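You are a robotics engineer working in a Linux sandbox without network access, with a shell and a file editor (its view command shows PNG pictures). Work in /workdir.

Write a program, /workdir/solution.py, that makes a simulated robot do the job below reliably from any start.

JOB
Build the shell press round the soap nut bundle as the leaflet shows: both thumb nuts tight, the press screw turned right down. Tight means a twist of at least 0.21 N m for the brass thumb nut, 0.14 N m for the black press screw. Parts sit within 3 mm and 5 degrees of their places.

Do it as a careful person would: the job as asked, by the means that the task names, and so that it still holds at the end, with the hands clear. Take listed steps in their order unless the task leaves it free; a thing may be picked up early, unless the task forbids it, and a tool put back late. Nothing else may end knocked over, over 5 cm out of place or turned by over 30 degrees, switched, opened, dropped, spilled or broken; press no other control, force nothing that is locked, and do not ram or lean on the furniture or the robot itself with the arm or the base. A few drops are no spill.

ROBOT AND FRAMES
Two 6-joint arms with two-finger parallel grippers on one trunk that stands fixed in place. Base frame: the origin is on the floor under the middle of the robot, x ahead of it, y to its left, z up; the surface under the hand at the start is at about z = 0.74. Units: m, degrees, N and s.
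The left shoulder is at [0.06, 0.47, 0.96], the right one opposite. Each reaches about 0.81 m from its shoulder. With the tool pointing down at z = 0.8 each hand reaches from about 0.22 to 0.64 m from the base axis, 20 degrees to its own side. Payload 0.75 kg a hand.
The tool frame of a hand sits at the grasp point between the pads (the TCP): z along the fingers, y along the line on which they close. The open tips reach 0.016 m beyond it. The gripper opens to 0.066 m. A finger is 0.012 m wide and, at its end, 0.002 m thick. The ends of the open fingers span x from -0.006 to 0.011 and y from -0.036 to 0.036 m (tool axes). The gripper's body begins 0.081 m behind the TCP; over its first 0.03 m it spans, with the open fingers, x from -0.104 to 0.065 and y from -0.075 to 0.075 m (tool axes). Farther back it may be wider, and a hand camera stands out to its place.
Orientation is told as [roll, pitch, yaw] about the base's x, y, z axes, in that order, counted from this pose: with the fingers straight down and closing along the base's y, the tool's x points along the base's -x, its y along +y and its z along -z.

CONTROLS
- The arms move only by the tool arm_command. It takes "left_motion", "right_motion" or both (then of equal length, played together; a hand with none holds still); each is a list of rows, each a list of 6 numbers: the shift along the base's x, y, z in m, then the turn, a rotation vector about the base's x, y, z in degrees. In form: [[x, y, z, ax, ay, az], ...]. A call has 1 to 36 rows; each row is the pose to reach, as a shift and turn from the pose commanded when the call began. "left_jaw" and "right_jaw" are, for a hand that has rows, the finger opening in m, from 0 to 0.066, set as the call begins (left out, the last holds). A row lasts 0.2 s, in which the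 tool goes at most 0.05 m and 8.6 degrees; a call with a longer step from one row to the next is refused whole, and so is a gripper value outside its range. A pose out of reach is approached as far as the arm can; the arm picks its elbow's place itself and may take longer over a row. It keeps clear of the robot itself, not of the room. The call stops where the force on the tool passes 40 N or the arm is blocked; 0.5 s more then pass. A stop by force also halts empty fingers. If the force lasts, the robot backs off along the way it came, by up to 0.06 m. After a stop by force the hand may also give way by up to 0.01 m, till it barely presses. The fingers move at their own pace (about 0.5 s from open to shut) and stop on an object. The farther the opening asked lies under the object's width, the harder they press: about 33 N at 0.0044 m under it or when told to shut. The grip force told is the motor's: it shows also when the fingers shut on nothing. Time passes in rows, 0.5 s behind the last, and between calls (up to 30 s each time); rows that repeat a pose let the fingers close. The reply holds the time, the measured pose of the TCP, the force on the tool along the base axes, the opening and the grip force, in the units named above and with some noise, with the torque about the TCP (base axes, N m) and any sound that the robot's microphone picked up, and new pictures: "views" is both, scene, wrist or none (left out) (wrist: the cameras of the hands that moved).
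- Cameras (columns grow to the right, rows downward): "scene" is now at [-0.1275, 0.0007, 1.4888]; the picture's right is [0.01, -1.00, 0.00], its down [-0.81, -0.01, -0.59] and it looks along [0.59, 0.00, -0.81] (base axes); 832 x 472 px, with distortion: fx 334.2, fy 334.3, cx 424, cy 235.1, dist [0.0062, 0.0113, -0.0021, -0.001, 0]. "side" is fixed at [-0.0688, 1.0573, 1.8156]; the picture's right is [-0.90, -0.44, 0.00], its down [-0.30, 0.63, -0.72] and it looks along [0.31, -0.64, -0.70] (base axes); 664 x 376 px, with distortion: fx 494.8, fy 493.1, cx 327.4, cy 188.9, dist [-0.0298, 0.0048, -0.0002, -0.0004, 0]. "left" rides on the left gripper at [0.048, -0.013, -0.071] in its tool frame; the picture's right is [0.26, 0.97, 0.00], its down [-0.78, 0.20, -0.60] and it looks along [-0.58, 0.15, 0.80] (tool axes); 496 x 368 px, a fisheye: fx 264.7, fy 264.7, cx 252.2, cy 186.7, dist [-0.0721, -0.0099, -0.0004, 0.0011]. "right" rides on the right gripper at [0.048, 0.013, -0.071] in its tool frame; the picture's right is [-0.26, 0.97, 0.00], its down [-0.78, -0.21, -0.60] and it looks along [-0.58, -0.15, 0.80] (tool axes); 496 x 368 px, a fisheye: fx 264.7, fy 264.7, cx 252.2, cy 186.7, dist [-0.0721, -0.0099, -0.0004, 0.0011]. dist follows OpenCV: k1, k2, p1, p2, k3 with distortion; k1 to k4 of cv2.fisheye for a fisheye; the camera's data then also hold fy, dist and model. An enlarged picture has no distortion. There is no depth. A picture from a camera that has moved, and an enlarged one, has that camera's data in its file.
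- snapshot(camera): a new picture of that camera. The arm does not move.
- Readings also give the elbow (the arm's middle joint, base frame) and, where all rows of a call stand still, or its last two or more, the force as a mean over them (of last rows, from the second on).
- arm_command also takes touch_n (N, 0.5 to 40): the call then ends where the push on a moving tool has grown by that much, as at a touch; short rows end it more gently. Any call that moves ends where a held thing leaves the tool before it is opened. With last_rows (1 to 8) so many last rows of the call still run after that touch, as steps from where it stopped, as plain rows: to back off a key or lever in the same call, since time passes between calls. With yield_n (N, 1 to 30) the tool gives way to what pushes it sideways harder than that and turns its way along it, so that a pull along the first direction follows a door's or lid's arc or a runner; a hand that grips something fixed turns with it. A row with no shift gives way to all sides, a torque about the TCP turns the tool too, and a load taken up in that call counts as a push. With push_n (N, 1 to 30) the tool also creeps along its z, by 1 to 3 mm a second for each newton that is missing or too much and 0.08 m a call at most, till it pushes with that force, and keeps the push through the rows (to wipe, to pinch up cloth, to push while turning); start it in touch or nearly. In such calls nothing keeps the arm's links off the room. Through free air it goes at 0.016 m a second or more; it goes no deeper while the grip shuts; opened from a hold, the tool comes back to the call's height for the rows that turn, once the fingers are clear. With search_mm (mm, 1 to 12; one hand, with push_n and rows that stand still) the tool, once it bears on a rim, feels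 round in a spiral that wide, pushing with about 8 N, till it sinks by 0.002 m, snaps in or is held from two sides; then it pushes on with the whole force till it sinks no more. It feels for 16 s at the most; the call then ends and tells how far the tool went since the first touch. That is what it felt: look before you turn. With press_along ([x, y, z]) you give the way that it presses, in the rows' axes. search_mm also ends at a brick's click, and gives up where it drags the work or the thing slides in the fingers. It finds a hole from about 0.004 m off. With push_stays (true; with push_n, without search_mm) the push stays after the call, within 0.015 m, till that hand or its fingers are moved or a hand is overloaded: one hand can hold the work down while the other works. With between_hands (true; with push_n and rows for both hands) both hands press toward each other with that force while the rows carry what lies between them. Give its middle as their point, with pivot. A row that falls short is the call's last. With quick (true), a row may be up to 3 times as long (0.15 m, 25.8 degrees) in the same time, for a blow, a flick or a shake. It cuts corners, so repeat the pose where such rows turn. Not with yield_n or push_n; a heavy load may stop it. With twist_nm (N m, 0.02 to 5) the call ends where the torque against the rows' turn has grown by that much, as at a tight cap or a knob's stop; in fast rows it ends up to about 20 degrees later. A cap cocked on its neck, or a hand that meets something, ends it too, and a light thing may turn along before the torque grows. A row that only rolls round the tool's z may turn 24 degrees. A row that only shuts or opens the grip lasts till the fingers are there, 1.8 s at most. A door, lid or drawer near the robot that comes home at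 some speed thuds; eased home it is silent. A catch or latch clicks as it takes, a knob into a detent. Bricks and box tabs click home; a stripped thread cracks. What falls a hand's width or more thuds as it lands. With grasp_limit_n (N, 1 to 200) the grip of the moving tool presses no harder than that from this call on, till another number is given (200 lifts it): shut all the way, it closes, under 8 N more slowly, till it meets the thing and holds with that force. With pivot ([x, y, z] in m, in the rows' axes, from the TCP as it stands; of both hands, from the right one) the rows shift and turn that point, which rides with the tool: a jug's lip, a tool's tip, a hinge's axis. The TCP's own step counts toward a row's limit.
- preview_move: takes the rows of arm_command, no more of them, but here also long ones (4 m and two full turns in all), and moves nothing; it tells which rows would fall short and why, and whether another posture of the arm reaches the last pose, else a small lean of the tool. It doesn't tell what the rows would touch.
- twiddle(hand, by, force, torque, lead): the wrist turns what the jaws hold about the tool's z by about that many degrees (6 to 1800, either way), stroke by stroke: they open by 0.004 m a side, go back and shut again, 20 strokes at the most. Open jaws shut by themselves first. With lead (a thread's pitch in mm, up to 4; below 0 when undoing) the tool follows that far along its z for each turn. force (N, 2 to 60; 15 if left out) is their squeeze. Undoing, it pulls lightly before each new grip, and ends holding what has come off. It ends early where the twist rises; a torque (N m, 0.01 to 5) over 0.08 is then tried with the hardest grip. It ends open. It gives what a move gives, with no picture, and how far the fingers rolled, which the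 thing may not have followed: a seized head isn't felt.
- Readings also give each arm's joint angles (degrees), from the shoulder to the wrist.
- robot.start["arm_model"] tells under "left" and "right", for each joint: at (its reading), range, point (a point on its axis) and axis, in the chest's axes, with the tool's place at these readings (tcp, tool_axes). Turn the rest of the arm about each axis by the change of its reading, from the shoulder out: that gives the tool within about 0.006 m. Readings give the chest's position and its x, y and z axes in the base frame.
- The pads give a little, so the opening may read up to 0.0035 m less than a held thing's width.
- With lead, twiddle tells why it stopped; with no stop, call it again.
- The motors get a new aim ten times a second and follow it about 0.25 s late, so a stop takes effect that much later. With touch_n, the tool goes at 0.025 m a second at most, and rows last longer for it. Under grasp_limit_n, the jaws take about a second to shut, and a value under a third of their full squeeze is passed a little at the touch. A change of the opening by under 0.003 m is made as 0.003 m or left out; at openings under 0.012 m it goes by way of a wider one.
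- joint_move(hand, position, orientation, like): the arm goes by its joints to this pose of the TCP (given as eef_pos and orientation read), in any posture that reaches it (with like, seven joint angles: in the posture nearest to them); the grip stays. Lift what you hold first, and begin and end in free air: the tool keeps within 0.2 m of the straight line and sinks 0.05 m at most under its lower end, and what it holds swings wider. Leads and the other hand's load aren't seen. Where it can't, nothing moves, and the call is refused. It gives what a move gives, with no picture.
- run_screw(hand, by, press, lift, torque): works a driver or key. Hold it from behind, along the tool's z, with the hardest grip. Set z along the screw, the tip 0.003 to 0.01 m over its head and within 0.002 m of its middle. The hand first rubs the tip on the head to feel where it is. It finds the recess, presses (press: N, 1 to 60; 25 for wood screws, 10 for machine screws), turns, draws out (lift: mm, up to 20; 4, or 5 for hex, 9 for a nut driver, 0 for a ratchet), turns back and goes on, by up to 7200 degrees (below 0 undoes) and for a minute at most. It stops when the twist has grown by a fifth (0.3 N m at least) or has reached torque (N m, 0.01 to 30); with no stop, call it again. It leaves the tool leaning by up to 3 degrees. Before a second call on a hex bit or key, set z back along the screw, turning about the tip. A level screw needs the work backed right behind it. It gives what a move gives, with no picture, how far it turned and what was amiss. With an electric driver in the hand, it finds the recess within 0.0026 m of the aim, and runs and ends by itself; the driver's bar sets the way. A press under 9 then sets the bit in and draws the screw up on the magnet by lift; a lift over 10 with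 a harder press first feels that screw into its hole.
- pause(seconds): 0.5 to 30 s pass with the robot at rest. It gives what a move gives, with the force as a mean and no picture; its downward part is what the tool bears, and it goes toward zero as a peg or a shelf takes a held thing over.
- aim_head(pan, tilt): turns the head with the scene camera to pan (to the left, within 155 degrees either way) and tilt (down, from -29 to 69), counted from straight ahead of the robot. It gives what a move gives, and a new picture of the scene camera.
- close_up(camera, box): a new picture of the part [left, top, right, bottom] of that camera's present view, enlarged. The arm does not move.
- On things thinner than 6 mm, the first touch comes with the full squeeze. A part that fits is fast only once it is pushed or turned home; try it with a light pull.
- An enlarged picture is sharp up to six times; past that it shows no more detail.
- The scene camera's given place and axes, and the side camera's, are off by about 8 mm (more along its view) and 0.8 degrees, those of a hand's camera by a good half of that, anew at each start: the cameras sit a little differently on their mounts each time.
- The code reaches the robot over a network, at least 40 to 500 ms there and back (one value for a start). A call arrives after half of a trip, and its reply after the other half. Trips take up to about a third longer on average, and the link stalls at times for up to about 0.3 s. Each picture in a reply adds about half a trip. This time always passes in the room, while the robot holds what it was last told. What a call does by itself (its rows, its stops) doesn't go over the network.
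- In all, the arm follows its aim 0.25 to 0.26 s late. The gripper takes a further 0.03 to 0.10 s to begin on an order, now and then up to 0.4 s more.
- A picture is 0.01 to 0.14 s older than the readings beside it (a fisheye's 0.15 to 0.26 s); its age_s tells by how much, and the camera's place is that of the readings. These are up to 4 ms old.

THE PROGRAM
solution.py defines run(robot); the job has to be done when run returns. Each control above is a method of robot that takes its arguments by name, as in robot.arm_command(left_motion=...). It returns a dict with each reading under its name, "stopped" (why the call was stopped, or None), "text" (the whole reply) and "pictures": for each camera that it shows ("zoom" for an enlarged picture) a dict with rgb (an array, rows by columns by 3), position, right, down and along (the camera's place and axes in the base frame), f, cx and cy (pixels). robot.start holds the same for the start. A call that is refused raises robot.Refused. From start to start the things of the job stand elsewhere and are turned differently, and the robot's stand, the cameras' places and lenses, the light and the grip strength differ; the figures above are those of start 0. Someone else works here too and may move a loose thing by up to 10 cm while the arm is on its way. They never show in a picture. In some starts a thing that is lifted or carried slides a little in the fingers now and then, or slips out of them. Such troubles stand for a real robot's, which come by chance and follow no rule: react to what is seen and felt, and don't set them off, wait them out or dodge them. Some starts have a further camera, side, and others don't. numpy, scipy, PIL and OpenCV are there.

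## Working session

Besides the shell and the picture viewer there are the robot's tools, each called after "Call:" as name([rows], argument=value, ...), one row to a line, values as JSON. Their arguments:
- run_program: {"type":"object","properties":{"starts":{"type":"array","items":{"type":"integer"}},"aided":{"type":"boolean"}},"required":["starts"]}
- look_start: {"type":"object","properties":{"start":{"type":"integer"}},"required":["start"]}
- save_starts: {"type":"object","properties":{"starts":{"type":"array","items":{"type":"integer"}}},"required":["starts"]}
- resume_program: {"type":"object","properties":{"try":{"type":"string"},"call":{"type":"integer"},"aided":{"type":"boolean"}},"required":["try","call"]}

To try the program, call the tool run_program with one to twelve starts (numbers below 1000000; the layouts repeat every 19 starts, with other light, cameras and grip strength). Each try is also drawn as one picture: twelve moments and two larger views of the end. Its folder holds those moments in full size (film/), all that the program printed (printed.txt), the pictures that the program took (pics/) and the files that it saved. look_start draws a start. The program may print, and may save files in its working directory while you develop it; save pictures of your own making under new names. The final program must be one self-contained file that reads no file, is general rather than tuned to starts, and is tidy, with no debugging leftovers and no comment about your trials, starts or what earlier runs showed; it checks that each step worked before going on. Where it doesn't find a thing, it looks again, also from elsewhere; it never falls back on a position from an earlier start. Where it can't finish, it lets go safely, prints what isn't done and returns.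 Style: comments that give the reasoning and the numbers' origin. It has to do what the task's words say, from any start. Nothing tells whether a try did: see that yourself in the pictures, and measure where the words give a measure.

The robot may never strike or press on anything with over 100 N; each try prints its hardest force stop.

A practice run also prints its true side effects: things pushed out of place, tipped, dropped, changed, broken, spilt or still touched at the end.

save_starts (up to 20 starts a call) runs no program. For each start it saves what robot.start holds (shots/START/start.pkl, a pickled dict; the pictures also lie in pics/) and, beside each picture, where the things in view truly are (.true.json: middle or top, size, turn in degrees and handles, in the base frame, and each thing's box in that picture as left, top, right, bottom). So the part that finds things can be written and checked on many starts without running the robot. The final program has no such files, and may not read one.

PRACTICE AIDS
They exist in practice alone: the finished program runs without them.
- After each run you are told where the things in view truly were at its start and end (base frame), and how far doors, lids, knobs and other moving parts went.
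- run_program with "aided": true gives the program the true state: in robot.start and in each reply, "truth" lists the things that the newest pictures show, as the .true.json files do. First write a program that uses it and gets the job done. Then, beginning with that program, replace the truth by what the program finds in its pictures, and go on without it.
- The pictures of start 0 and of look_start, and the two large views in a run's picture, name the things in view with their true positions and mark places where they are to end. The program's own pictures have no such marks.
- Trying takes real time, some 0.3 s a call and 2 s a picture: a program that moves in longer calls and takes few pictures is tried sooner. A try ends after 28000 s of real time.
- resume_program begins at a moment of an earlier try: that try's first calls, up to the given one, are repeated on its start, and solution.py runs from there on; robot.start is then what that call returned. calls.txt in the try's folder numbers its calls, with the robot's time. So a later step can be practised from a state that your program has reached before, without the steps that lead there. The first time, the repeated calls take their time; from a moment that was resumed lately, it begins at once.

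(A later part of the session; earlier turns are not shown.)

View /workdir/tmp/m.png

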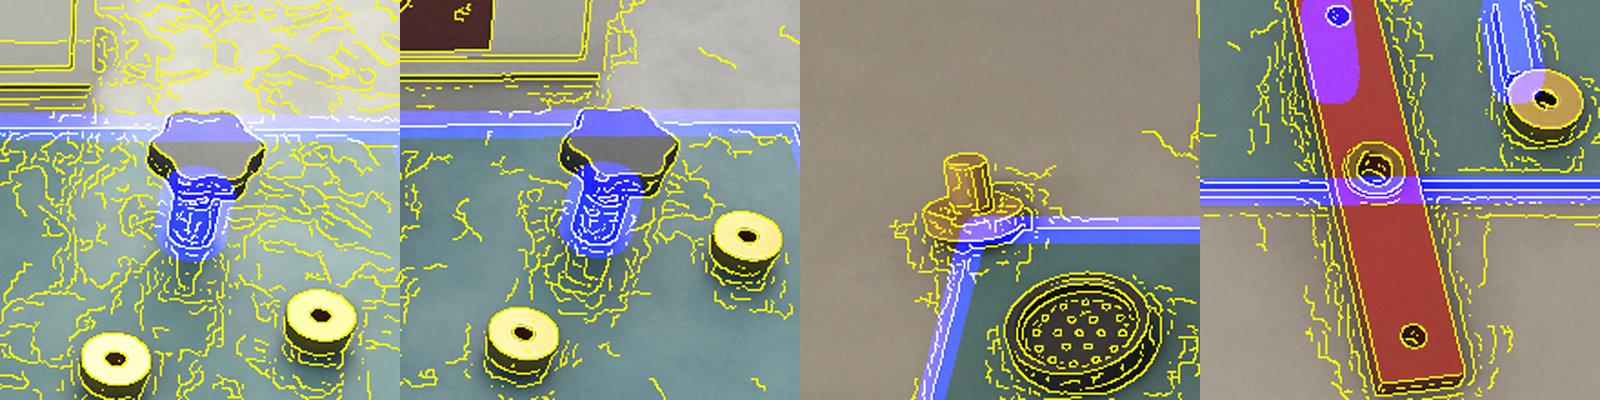

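```bash
cd /workdir && ls -la . src exp tmp | head -120
```

```text
.:
total 52
drwxr-xr-x  9 agent agent 4096 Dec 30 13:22 .
drwxr-xr-x 22 root  root  4096 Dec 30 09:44 ..
-rw-r--r--  1 agent agent 1333 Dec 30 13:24 devlib.py
drwxr-xr-x  2 agent agent 4096 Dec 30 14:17 exp
-rw-r--r--  1 agent agent  798 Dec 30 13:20 mont.py
drwxr-xr-x  2 agent agent 4096 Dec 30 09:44 pics
drwxr-xr-x 20 agent agent 4096 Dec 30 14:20 runs
drwxr-xr-x 23 agent agent 4096 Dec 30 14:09 shots
-rw-r--r--  1 agent agent 2951 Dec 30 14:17 solution.py
drwxr-xr-x  2 agent agent 4096 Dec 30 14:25 src
drwxr-xr-x  3 agent agent 4096 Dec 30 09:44 start0
drwxr-xr-x  2 agent agent 4096 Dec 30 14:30 tmp

exp:
total 36
drwxr-xr-x 2 agent agent 4096 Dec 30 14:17 .
drwxr-xr-x 9 agent agent 4096 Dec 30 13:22 ..
-rw-r--r-- 1 agent agent 2350 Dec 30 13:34 ba.py
-rw-r--r-- 1 agent agent 2434 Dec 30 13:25 base.py
-rw-r--r-- 1 agent agent 1396 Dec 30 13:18 e1.py
-rw-r--r-- 1 agent agent 2717 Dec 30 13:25 e2.py
-rw-r--r-- 1 agent agent 2062 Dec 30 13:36 e3.py
-rw-r--r-- 1 agent agent  517 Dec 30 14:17 e4.py
-rw-r--r-- 1 agent agent 3838 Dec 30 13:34 shapes0.py

src:
total 60
drwxr-xr-x 2 agent agent  4096 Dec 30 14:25 .
drwxr-xr-x 9 agent agent  4096 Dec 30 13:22 ..
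-rw-r--r-- 1 agent agent 10544 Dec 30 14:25 find.py
-rw-r--r-- 1 agent agent 10310 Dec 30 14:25 fit.py
-rw-r--r-- 1 agent agent 16061 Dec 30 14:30 geom.py
-rw-r--r-- 1 agent agent  2837 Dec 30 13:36 kin.py
-rw-r--r-- 1 agent agent  4545 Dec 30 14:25 parts.py

tmp:
total 73128
drwxr-xr-x 2 agent agent     4096 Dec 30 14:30 .
drwxr-xr-x 9 agent agent     4096 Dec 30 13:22 ..
-rw-r--r-- 1 agent agent     1184 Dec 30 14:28 a.txt
-rw-r--r-- 1 agent agent     1210 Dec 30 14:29 b.txt
-rw-r--r-- 1 agent agent    34400 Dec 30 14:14 ba9.pkl
-rw-r--r-- 1 agent agent 17725946 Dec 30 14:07 fing.pkl
-rw-r--r-- 1 agent agent   953366 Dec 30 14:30 m.png
-rw-r--r-- 1 agent agent  1899118 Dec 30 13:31 m2.png
-rw-r--r-- 1 agent agent  4485915 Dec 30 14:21 mos0.pkl
-rw-r--r-- 1 agent agent  4498470 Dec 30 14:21 mos1.pkl
-rw-r--r-- 1 agent agent  4516551 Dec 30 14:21 mos10.pkl
-rw-r--r-- 1 agent agent  4527579 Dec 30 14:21 mos11.pkl
-rw-r--r-- 1 agent agent  4522065 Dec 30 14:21 mos12.pkl
-rw-r--r-- 1 agent agent  4496313 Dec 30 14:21 mos2.pkl
-rw-r--r-- 1 agent agent  4517727 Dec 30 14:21 mos3.pkl
-rw-r--r-- 1 agent agent  4511637 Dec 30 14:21 mos4.pkl
-rw-r--r-- 1 agent agent  4503375 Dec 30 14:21 mos5.pkl
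-rw-r--r-- 1 agent agent  4501809 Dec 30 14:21 mos6.pkl
-rw-r--r-- 1 agent agent  4511037 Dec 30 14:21 mos7.pkl
-rw-r--r-- 1 agent agent  4538025 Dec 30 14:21 mos8.pkl
-rw-r--r-- 1 agent agent     1546 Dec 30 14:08 mounts.pkl
-rw-r--r-- 1 agent agent     1204 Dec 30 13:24 t1.py
-rw-r--r-- 1 agent agent     1625 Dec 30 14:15 t10.py
-rw-r--r-- 1 agent agent     1474 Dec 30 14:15 t11.py
-rw-r--r-- 1 agent agent     1753 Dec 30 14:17 t12.py
-rw-r--r-- 1 agent agent     1284 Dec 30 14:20 t13.py
-rw-r--r-- 1 agent agent     1353 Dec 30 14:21 t14.py
-rw-r--r-- 1 agent agent     1558 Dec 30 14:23 t15.py
-rw-r--r-- 1 agent agent     1893 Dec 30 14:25 t16.py
-rw-r--r-- 1 agent agent     1201 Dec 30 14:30 t17.py
-rw-r--r-- 1 agent agent     1826 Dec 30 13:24 t2.py
-rw-r--r-- 1 agent agent     2320 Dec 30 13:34 t3.py
-rw-r--r-- 1 agent agent     1252 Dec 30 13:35 t4.py
-rw-r--r-- 1 agent agent      467 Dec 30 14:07 t5.py
-rw-r--r-- 1 agent agent     1310 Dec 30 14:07 t6.py
-rw-r--r-- 1 agent agent     3229 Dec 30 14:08 t7.py
-rw-r--r-- 1 agent agent     3196 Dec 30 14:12 t8.py
-rw-r--r-- 1 agent agent      617 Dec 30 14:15 t9.py
-rw-r--r-- 1 agent agent       42 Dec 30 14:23 x
-rw-r--r-- 1 agent agent     9087 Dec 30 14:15 zooms.pkl
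```

```bash
cd /workdir && cat src/geom.py src/parts.py
```

```text
import copy
import functools
import itertools
import math

import cv2
import numpy as np
from scipy.ndimage import gaussian_filter1d
from scipy.spatial import ConvexHull
from scipy.spatial.transform import Rotation

MM = 0.001
DEG = math.pi / 180
UP = np.array([0.0, 0.0, 1.0])
DOWN = np.diag([-1.0, 1.0, -1.0])  # the tool's axes at orientation [0, 0, 0]
DIRECTIONS = 12  # edge directions told apart


# ----------------------------------------------------------------------------
# Poses are 4x4 matrices; lengths are metres and angles radians unless marked.
# ----------------------------------------------------------------------------

def unit(v):
    v = np.asarray(v, float)
    return v / (np.linalg.norm(v, axis=-1, keepdims=True) + 1e-12)


def rot(vector):
    return Rotation.from_rotvec(np.asarray(vector, float)).as_matrix()


def rotvec(matrix):
    return Rotation.from_matrix(matrix[:3, :3]).as_rotvec()


def pose(position=(0, 0, 0), axes=None):
    T = np.eye(4)
    T[:3, 3] = position
    if axes is not None:
        T[:3, :3] = axes
    return T


def inv(T):
    return pose(-T[:3, :3].T @ T[:3, 3], T[:3, :3].T)


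def apply(T, points):
    return np.asarray(points, float) @ T[:3, :3].T + T[:3, 3]


def nudged(T, change):
    """T shifted by change[:3] and turned about its own origin by change[3:]."""
    return pose(T[:3, 3] + change[:3], rot(change[3:6]) @ T[:3, :3])


def difference(T, reference):
    """The change that nudges reference onto T."""
    return np.r_[T[:3, 3] - reference[:3, 3], rotvec(T[:3, :3] @ reference[:3, :3].T)]


def shifted(T, shift):
    return pose(T[:3, 3] + shift, T[:3, :3])


def swing(a, b):
    """The smallest rotation that takes direction a to direction b."""
    a, b = unit(a), unit(b)
    axis = np.cross(a, b)
    return rot(unit(axis) * math.atan2(np.linalg.norm(axis), a @ b))


def angle_between(a, b):
    return math.acos(np.clip(unit(a) @ unit(b), -1, 1))


def heading(v):
    return math.atan2(v[1], v[0])


def wrap(angle):
    return (angle + math.pi) % (2 * math.pi) - math.pi


# ----------------------------------------------------------------------------
# Shapes: the edges that a camera sees of a thing, and the solids that hide them.
# ----------------------------------------------------------------------------

class Shape:
    """Built in millimetres, kept in metres."""

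    STEP = 2.0  # mm between edge samples

    def __init__(self, period=None):
        """period: the turn about z after which it looks the same again; None if it is round."""
        self.round = period is None
        self.period = period or 2 * math.pi
        self.turns = 1 if self.round else round(period / (7.5 * DEG if period > 2 else 20 * DEG))
        self.edges = np.zeros((0, 13))  # point, tangent, both faces' normals, 1 if a crease
        self.cones = []                 # x, y, r0, z0, r1, z1: their outline depends on the eye
        self.tubes = []                 # x, y, inner r, outer r, z0, z1
        self.hulls = []                 # half-spaces of convex solids
        self.skins = []                 # points on each solid, for clearances and silhouettes

    def add(self, points, tangents, first, second, crease):
        columns = [np.broadcast_to(c, points.shape) for c in (points * MM, tangents, first, second)]
        self.edges = np.vstack([self.edges, np.c_[np.hstack(columns), np.full(len(points), crease)]])

    def lathe(self, profile, at=(0, 0), skip=(), smooth=False):
        """A turned surface; the (r, z) profile runs with the material on its left."""
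        profile = np.array(profile, float)
        along = unit(np.diff(profile, axis=0))
        normals = np.c_[along[:, 1], -along[:, 0]]
        for i in range(1, len(profile) - 1):
            if i in skip:
                continue
            r, z = profile[i]
            a = np.linspace(0, 2 * math.pi, max(24, int(2 * math.pi * r / self.STEP)), endpoint=False)
            out = np.c_[np.cos(a), np.sin(a), 0 * a]
            faces = [out * n[0] + UP * n[1] for n in normals[i - 1:i + 1]]
            self.add(out * r + [*at, z], np.cross(UP, out), *faces, not smooth)
        for (r0, z0), (r1, z1) in zip(profile, profile[1:]):
            if z1 - z0 > 1.5:
                self.cones.append(np.array([*at, r0, z0, r1, z1]) * MM)
        return self

    def tube(self, inner, outer, z0, z1, at=(0, 0)):
        self.tubes.append(np.array([*at, inner, outer, z0, z1]) * MM)
        a = np.linspace(0, 2 * math.pi, max(8, int(outer)), endpoint=False)
        heights = np.linspace(z0, z1, 2 + int((z1 - z0) / 8))
        self.skins.append(np.vstack([np.c_[at[0] + outer * np.cos(a), at[1] + outer * np.sin(a), z + 0 * a]
                                     for z in heights]) * MM)
        return self

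    def hull(self, points):
        points = np.array(points, float) * MM
        planes = np.unique(ConvexHull(points).equations.round(7), axis=0)
        on = np.abs(points @ planes[:, :3].T + planes[:, 3]) < 1e-6
        ribs = [np.linspace(points[i], points[j], 2 + int(np.linalg.norm(points[i] - points[j]) / (8 * MM)))
                for i, j in itertools.combinations(range(len(points)), 2) if (on[i] & on[j]).sum() > 1]
        self.hulls.append(planes)
        self.skins.append(np.unique(np.vstack(ribs).round(6), axis=0))
        return self

    def skin(self):
        return np.vstack(self.skins)

    def middle(self):
        return (self.skin.min(axis=0) + self.skin.max(axis=0)) / 2

    def radius(self):
        return np.linalg.norm(self.skin - self.middle, axis=1).max()

    def distance(self, points):
        """How far the nearest of the points is from the solids at least; below zero if inside."""
        gaps = [(points @ planes[:, :3].T + planes[:, 3]).max(axis=1).min() for planes in self.hulls]
        for x, y, inner, outer, z0, z1 in self.tubes:
            r = np.hypot(points[:, 0] - x, points[:, 1] - y)
            sideways = np.maximum(r - outer, inner - r) if inner else r - outer
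            gaps.append(np.maximum(sideways, np.maximum(z0 - points[:, 2], points[:, 2] - z1)).min())
        return min(gaps)

    def line(self, a, b, first, second, step=None, crease=True):
        a, b = np.array(a, float), np.array(b, float)
        n = max(2, int(np.linalg.norm(b - a) / (step or self.STEP)))
        self.add(a + np.outer((np.arange(n) + 0.5) / n, b - a), unit(b - a), unit(first), unit(second), crease)
        return self

    def box(self, low, high, radius=0.0, step=None):
        """A block; rounded edges only show where they are its outline, at one of three facets."""
        bounds = np.array([low, high], float)
        axes = np.eye(3)
        facets = np.linspace(0, math.pi / 2, 4 if radius else 2)
        for k, s, t in itertools.product(range(3), (0, 1), (0, 1)):
            i, j = (k + 1) % 3, (k + 2) % 3
            u, v = axes[i] * (2 * s - 1), axes[j] * (2 * t - 1)
            middle = axes[i] * bounds[s, i] + axes[j] * bounds[t, j] - radius * (u + v)
            normals = [u * math.cos(a) + v * math.sin(a) for a in facets]
            for first, second in zip(normals, normals[1:]):
                at = middle + radius * unit(first + second)
                self.line(at + axes[k] * (low[k] + radius), at + axes[k] * (high[k] - radius),
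                          first, second, step, crease=not radius)
        return self.block(bounds[0] + 0.3 * radius, bounds[1] - 0.3 * radius)

    def block(self, low, high):
        return self.hull(list(itertools.product(*zip(low, high))))

    def outline(self, eye):
        """Points, tangents and facing flags of all edges as seen from eye."""
        e = self.edges
        towards = eye - e[:, :3]
        first = np.einsum('ij,ij->i', towards, e[:, 6:9]) > 0
        second = np.einsum('ij,ij->i', towards, e[:, 9:12]) > 0
        points, tangents = [e[:, :3]], [e[:, 3:6]]
        facing = [np.where(e[:, 12] > 0, first | second, first ^ second)]
        for x, y, r0, z0, r1, z1 in self.cones:
            flat = eye[:2] - (x, y)
            cosine = (r0 + (r1 - r0) * (eye[2] - z0) / (z1 - z0)) / (np.linalg.norm(flat) + 1e-9)
            n = max(1, round((z1 - z0) / MM / self.STEP))
            for side in (-1, 1):
                a = heading(flat) + side * math.acos(np.clip(cosine, -1, 1))
                low = np.array([x + r0 * math.cos(a), y + r0 * math.sin(a), z0])
                high = np.array([x + r1 * math.cos(a), y + r1 * math.sin(a), z1])
                points.append(low + np.outer((np.arange(n) + 0.5) / n, high - low))
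                tangents.append(np.tile(unit(high - low), (n, 1)))
                facing.append(np.full(n, abs(cosine) < 1))
        return np.vstack(points), np.vstack(tangents), np.concatenate(facing)

    def hides(self, points, eye, grow):
        """Which of the points this shape, grown by so much, hides from eye."""
        ray = eye - points
        ray[np.abs(ray) < 1e-9] = 1e-9
        hidden = np.zeros(len(points), bool)
        for planes in self.hulls:
            slope = ray @ planes[:, :3].T + 1e-12
            t = (grow - planes[:, 3] - points @ planes[:, :3].T) / slope
            enter = np.where(slope < 0, t, 0).max(axis=1)
            leave = np.where(slope > 0, t, 1).min(axis=1)
            hidden |= np.maximum(enter, 0) < np.minimum(leave, 1)
        for x, y, inner, outer, z0, z1 in self.tubes:
            ta, tb = (z0 - grow - points[:, 2]) / ray[:, 2], (z1 + grow - points[:, 2]) / ray[:, 2]
            flat = points[:, :2] - (x, y)
            speed = (ray[:, :2] ** 2).sum(axis=1)
            middle = -(flat * ray[:, :2]).sum(axis=1) / speed
            miss = (flat ** 2).sum(axis=1) - middle ** 2 * speed
            half = np.sqrt(np.maximum((outer + grow) ** 2 - miss, 0) / speed)
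            enter = np.maximum(np.maximum(np.minimum(ta, tb), middle - half), 0)
            leave = np.minimum(np.minimum(np.maximum(ta, tb), middle + half), 1)
            bore = np.sqrt(np.maximum((inner - grow) ** 2 - miss, 0) / speed) if inner > max(grow, 0) else 0
            hidden |= (enter < leave) & ((enter < middle - bore) | (leave > middle + bore))
        return hidden


# ----------------------------------------------------------------------------
# Pictures
# ----------------------------------------------------------------------------

class Picture:
    def __init__(self, data):
        self.rgb = np.asarray(data['rgb'])
        axes = np.array([data['right'], data['down'], data['along']], float).T
        self.told = pose(data['position'], Rotation.from_matrix(axes).as_matrix())
        self.focal = np.array([data['f'], data.get('fy', data['f'])], float)
        self.centre = np.array([data['cx'], data['cy']]) - 0.5  # told from the first pixel's corner
        self.model, self.dist = data.get('model'), data.get('dist')
        self.size = np.array(self.rgb.shape[1::-1])
        # The square root evens out the contrast of edges in light and in shade.
        self.tone = cv2.GaussianBlur(np.sqrt(self.rgb.astype(np.float32) * 255 + 400), (0, 0), 0.6)
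        self.find_edges()

    def around(self, pixel, half):
        """The square part of the picture round a pixel."""
        left, top = np.clip(pixel - half, 0, self.size - 20).astype(int)
        part = copy.copy(self)
        part.tone = self.tone[top:top + 2 * int(half), left:left + 2 * int(half)]
        part.centre, part.size = self.centre - (left, top), np.array(part.tone.shape[1::-1])
        part.edges = self.edges[:, top:top + 2 * int(half), left:left + 2 * int(half)]
        part.measure_edges()
        return part

    def project(self, points):
        """Pixels of points given in the camera's axes."""
        flat = points[..., :2] / np.maximum(points[..., 2:], 1e-4)
        r2 = (flat ** 2).sum(axis=-1, keepdims=True)
        if self.model == 'fisheye':
            r = np.sqrt(r2) + 1e-9
            a = np.arctan(r)
            flat = flat / r * a * (1 + sum(k * a ** (2 * i + 2) for i, k in enumerate(self.dist)))
        elif self.model:
            k1, k2, p1, p2, k3 = self.dist
            tangential = np.array([p2, p1])
            flat = flat * (1 + r2 * (k1 + r2 * (k2 + r2 * k3)) + 2 * (flat @ tangential)[..., None]) + r2 * tangential
        return flat * self.focal + self.centre

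    def shows(self, points, margin=3):
        pixels = self.project(points)
        ahead = unit(points)[..., 2] > 0.52  # the fisheye's image circle ends 60 degrees off its axis
        return ahead & (pixels > margin).all(axis=-1) & (pixels < self.size - 1 - margin).all(axis=-1)

    def sample(self, pixels, image=None):
        grid = np.ascontiguousarray(pixels, np.float32)
        return cv2.remap(self.tone if image is None else image, grid, None, cv2.INTER_LINEAR,
                         borderMode=cv2.BORDER_REPLICATE)

    def find_edges(self):
        """One layer of edge pixels for each direction; the thresholds follow the picture's grain."""
        smooth = cv2.GaussianBlur(self.tone, (0, 0), 0.7)
        gx, gy = (cv2.Sobel(smooth, cv2.CV_32F, *order) / 8 for order in ((1, 0), (0, 1)))
        xx, yy, xy = (np.einsum('ijk,ijk->ij', a, b) for a, b in ((gx, gx), (gy, gy), (gx, gy)))
        direction = 0.5 * np.arctan2(2 * xy, xx - yy)
        strength = np.sqrt(0.5 * (xx + yy + np.hypot(xx - yy, 2 * xy)))
        self.grain = max(float(np.percentile(np.append(strength[strength > 0.02], 0), 35)), 0.25)
        dx, dy = ((30 * strength * f(direction)).astype(np.int16) for f in (np.cos, np.sin))
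        found = cv2.Canny(dx, dy, 30 * 2.5 * self.grain, 30 * 4.5 * self.grain, L2gradient=True) > 0
        self.edges = np.zeros((DIRECTIONS, *found.shape), bool)
        for k, layer in enumerate(self.edges):
            layer[found] = np.abs(np.cos(direction[found] - k * math.pi / DIRECTIONS)) > math.cos(16 * DEG)
        self.measure_edges()

    def measure_edges(self):
        distances = (cv2.distanceTransform((~layer).astype(np.uint8), cv2.DIST_L2, 5) for layer in self.edges)
        self.edge_distance = [np.minimum(distance, 200).astype(np.float16) for distance in distances]

    def edge_credit(self, tolerance):
        """Near 1 on an edge of the right direction, less what clutter would earn there by chance."""
        credit = np.empty(self.edges.shape, np.float32)
        for k, distance in enumerate(self.edge_distance):
            near = cv2.exp(-0.5 * np.minimum(distance.astype(np.float32) / np.float32(tolerance), 6) ** 2)
            credit[k] = near - 0.7 * cv2.blur(near, (int(10 * tolerance + 20),) * 2)
        return credit

    def look_up(self, credit, pixels, layer):
        x = np.clip(pixels[..., 0] + 0.5, 0, self.size[0] - 1).astype(np.int32)
        y = np.clip(pixels[..., 1] + 0.5, 0, self.size[1] - 1).astype(np.int32)
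        return credit[layer, y, x]

    def edges_across(self, pixels, normals, reach, keep=5):
        """The strongest edges on a short line across each predicted edge: offsets and weights."""
        steps = np.arange(-reach - 2, reach + 2.1, 0.5)
        line = pixels[:, None] + steps[:, None] * normals[:, None]
        tangents = (normals @ [[0, 1], [-1, 0]])[:, None]
        lanes = [self.sample(line + k * tangents) for k in (-2, -1, 0, 1, 2)]
        across = np.linalg.norm(gaussian_filter1d(sum(lanes) / 5, 1.2, axis=1, order=1), axis=2) * 2
        along = np.linalg.norm(lanes[3] + lanes[4] - lanes[0] - lanes[1], axis=2) / 6
        low, mid, high = across[:, :-2], across[:, 1:-1], across[:, 2:]
        offsets = steps[1:-1] + 0.25 * (low - high) / np.minimum(low + high - 2 * mid, -1e-6)
        contrast = np.maximum(mid - 1.2 * self.grain, 0)
        weights = contrast / (contrast + 1.5) * np.exp(-6 * (along[:, 1:-1] / (mid + 1e-6)) ** 2)
        weights *= (mid > low) & (mid >= high) & (np.abs(steps[1:-1]) <= reach)
        best = np.argsort(-weights, axis=1)[:, :keep]
        return np.take_along_axis(offsets, best, 1), np.take_along_axis(weights, best, 1)


# ----------------------------------------------------------------------------
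# The kit and the gripper. Sizes are in mm, measured on the parts; each part's origin is the
# middle of its underside.
# ----------------------------------------------------------------------------

TABLE = 0.740
BOARD_TOP = TABLE + 8 * MM
BOARD_HALF = np.array([300, 145]) * MM
POST = 66 * MM  # from the frame's middle to either post


def board_shape():
    shape = Shape(2 * math.pi).box((-300, -145, 0), (300, 145, 8), 2, step=4)
    for x in (165, 235):  # the bridge's rests
        shape.box((x - 4, -103, 8), (x + 4, -67, 18))
    holder = [(13, 8), (10, 8), (10, 30), (6.5, 30), (6.5, 9)]
    return shape.lathe(holder, at=(200, 80)).tube(6.5, 10, 8, 30, at=(200, 80))


def frame_shape():
    shape = Shape(math.pi).box((-88, -52, 0), (88, 52, 14), 3)
    ring = [(39, 14), (34.4, 14), (34.4, 18.8), (31.3, 18.8), (30.3, 17.8), (30.3, 14), (0, 14)]
    shape.lathe(ring, skip=(1, 3)).tube(30.3, 34.4, 14, 18.4)
    post = [(12, 14), (7, 14), (7, 128.6), (4, 128.6), (4, 148.8), (2.8, 150), (0, 150)]
    for x in (-66, 66):
        shape.lathe(post, at=(x, 0), skip=(3, 4)).tube(0, 7, 14, 128.6, (x, 0)).tube(0, 4, 128.6, 149.3, (x, 0))
    return shape


def cup_shape():
    profile = [(0, 0), (29.5, 0), (29.5, 44), (26.5, 44), (26.5, 3)]
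    return Shape().lathe(profile).tube(26.5, 29.5, 0, 44).tube(0, 29.5, 0, 3)


def sieve_shape():
    profile = [(0, 0), (24.4, 0), (25.8, 1.4), (25.8, 6), (29.5, 6), (29.5, 16), (25.7, 16), (24.5, 14.8),
               (24.5, 10), (0, 10)]
    return Shape().lathe(profile, skip=(2, 3)).tube(24.9, 29.5, 6, 16).tube(0, 25, 0, 10)


def basket_shape():
    profile = [(22.4, 5), (22.4, 0), (24, 0), (24, 48), (22.4, 48), (22.4, 5)]
    return Shape().lathe(profile, skip=(1,)).tube(22.4, 24, 0, 48)


def bundle_shape():
    barrel = [(0, 0), (14.8, 0), (18.6, 5), (19.8, 12.5), (19.1, 21.8), (16.5, 27), (9, 30), (0, 30)]
    shape = Shape().lathe(barrel, smooth=True).lathe([(9, 30), (7.5, 30), (5.3, 30), (0, 30)])
    return shape.tube(0, 19, 5, 22).tube(0, 15.5, 0, 27.5).tube(0, 9, 27.5, 30)


def ram_shape():
    profile = [(0, 0), (21, 0), (21, 8), (9, 8), (9, 29), (8, 30), (0, 30)]
    return Shape().lathe(profile, skip=(4,)).tube(0, 21, 0, 8).tube(0, 9, 8, 29.5)


def bridge_shape():
    shape = Shape(math.pi).box((-82, -15, 0), (82, 15, 12))
    for x in (-66, 66):
        shape.lathe([(7, 12), (4.4, 12), (4.4, 11)], at=(x, 0))
    return shape.lathe([(11, 12), (11, 13.4), (7.6, 13.4), (6.3, 12.2), (6.3, 11)], skip=(2,))


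def nut_shape():
    profile = [(4.3, 1), (4.3, 0), (7.5, 0), (7.5, 5), (13.8, 5), (13.8, 14), (4.3, 14), (4.3, 13)]
    return Shape().lathe(profile).tube(0, 13.8, 5, 14).tube(0, 7.5, 0, 5)


def screw_shape():
    shape = Shape(math.pi / 3).lathe([(0, 0), (4.6, 0), (5.9, 1.3), (5.9, 38.3)], skip=(2,)).tube(0, 5.9, 0, 38.3)
    # The knob has six lobes, one of them on the x axis, and a 1 mm chamfer on top.
    a = np.arange(72) * math.pi / 36
    out = np.c_[np.cos(a), np.sin(a), 0 * a]
    r = 21.1 + 1.9 * np.cos(6 * a)[:, None]
    tangents = unit(np.cross(UP, out) * r - out * 6 * 1.9 * np.sin(6 * a)[:, None])
    normals = np.cross(tangents, UP)
    shape.add(out * r + UP * 38.3, tangents, normals, -UP, True)
    shape.add(out * r + UP * 49, tangents, normals, unit(normals + UP), False)
    shape.add(out * (r - 1) + UP * 50, tangents, unit(normals + UP), UP, True)
    for lobe in out[::12]:
        shape.tube(0, 6, 38.3, 49.3, lobe[:2] * 17)
    return shape.tube(0, 19.2, 38.3, 49.3)


def finger_shape(side):
    """In the tool's axes with the jaws shut. Three straight edges outline it in the hand's camera."""
    mirror = np.array([1, side, 1])
    corners = [(x, y, z) for xs, ys, z in (((-1.2, 8.7), (0, 2), 16), ((-23, 21), (6, 28), -45),
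                                           ((-23, 23), (4, 28), -81)) for x in xs for y in ys]
    shape = Shape().hull(np.array(corners) * mirror)
    for a, b in (((8.7, 0, 16), (-1.2, 0, 16)), ((-1.2, 0, 16), (-17.6, 4.5, -30)), ((8.7, 1.9, 16), (13.9, 13.2, -10))):
        shape.line(mirror * a, mirror * b, (1, 0, -1), (1, 0, -1), step=1)
    return shape


def palm_shape(side):
    """The finger rail, the wrist, the unused camera on one side and the fisheye on the other."""
    shape = Shape().block((-30, -75, -111), (30, 75, -81)).block((-35, -45, -235), (35, 45, -111))
    return shape.block((-104, -25, -145), (-30, 25, -81)).block((30, 13 * side - 12, -95), (66, 13 * side + 12, -66))
```

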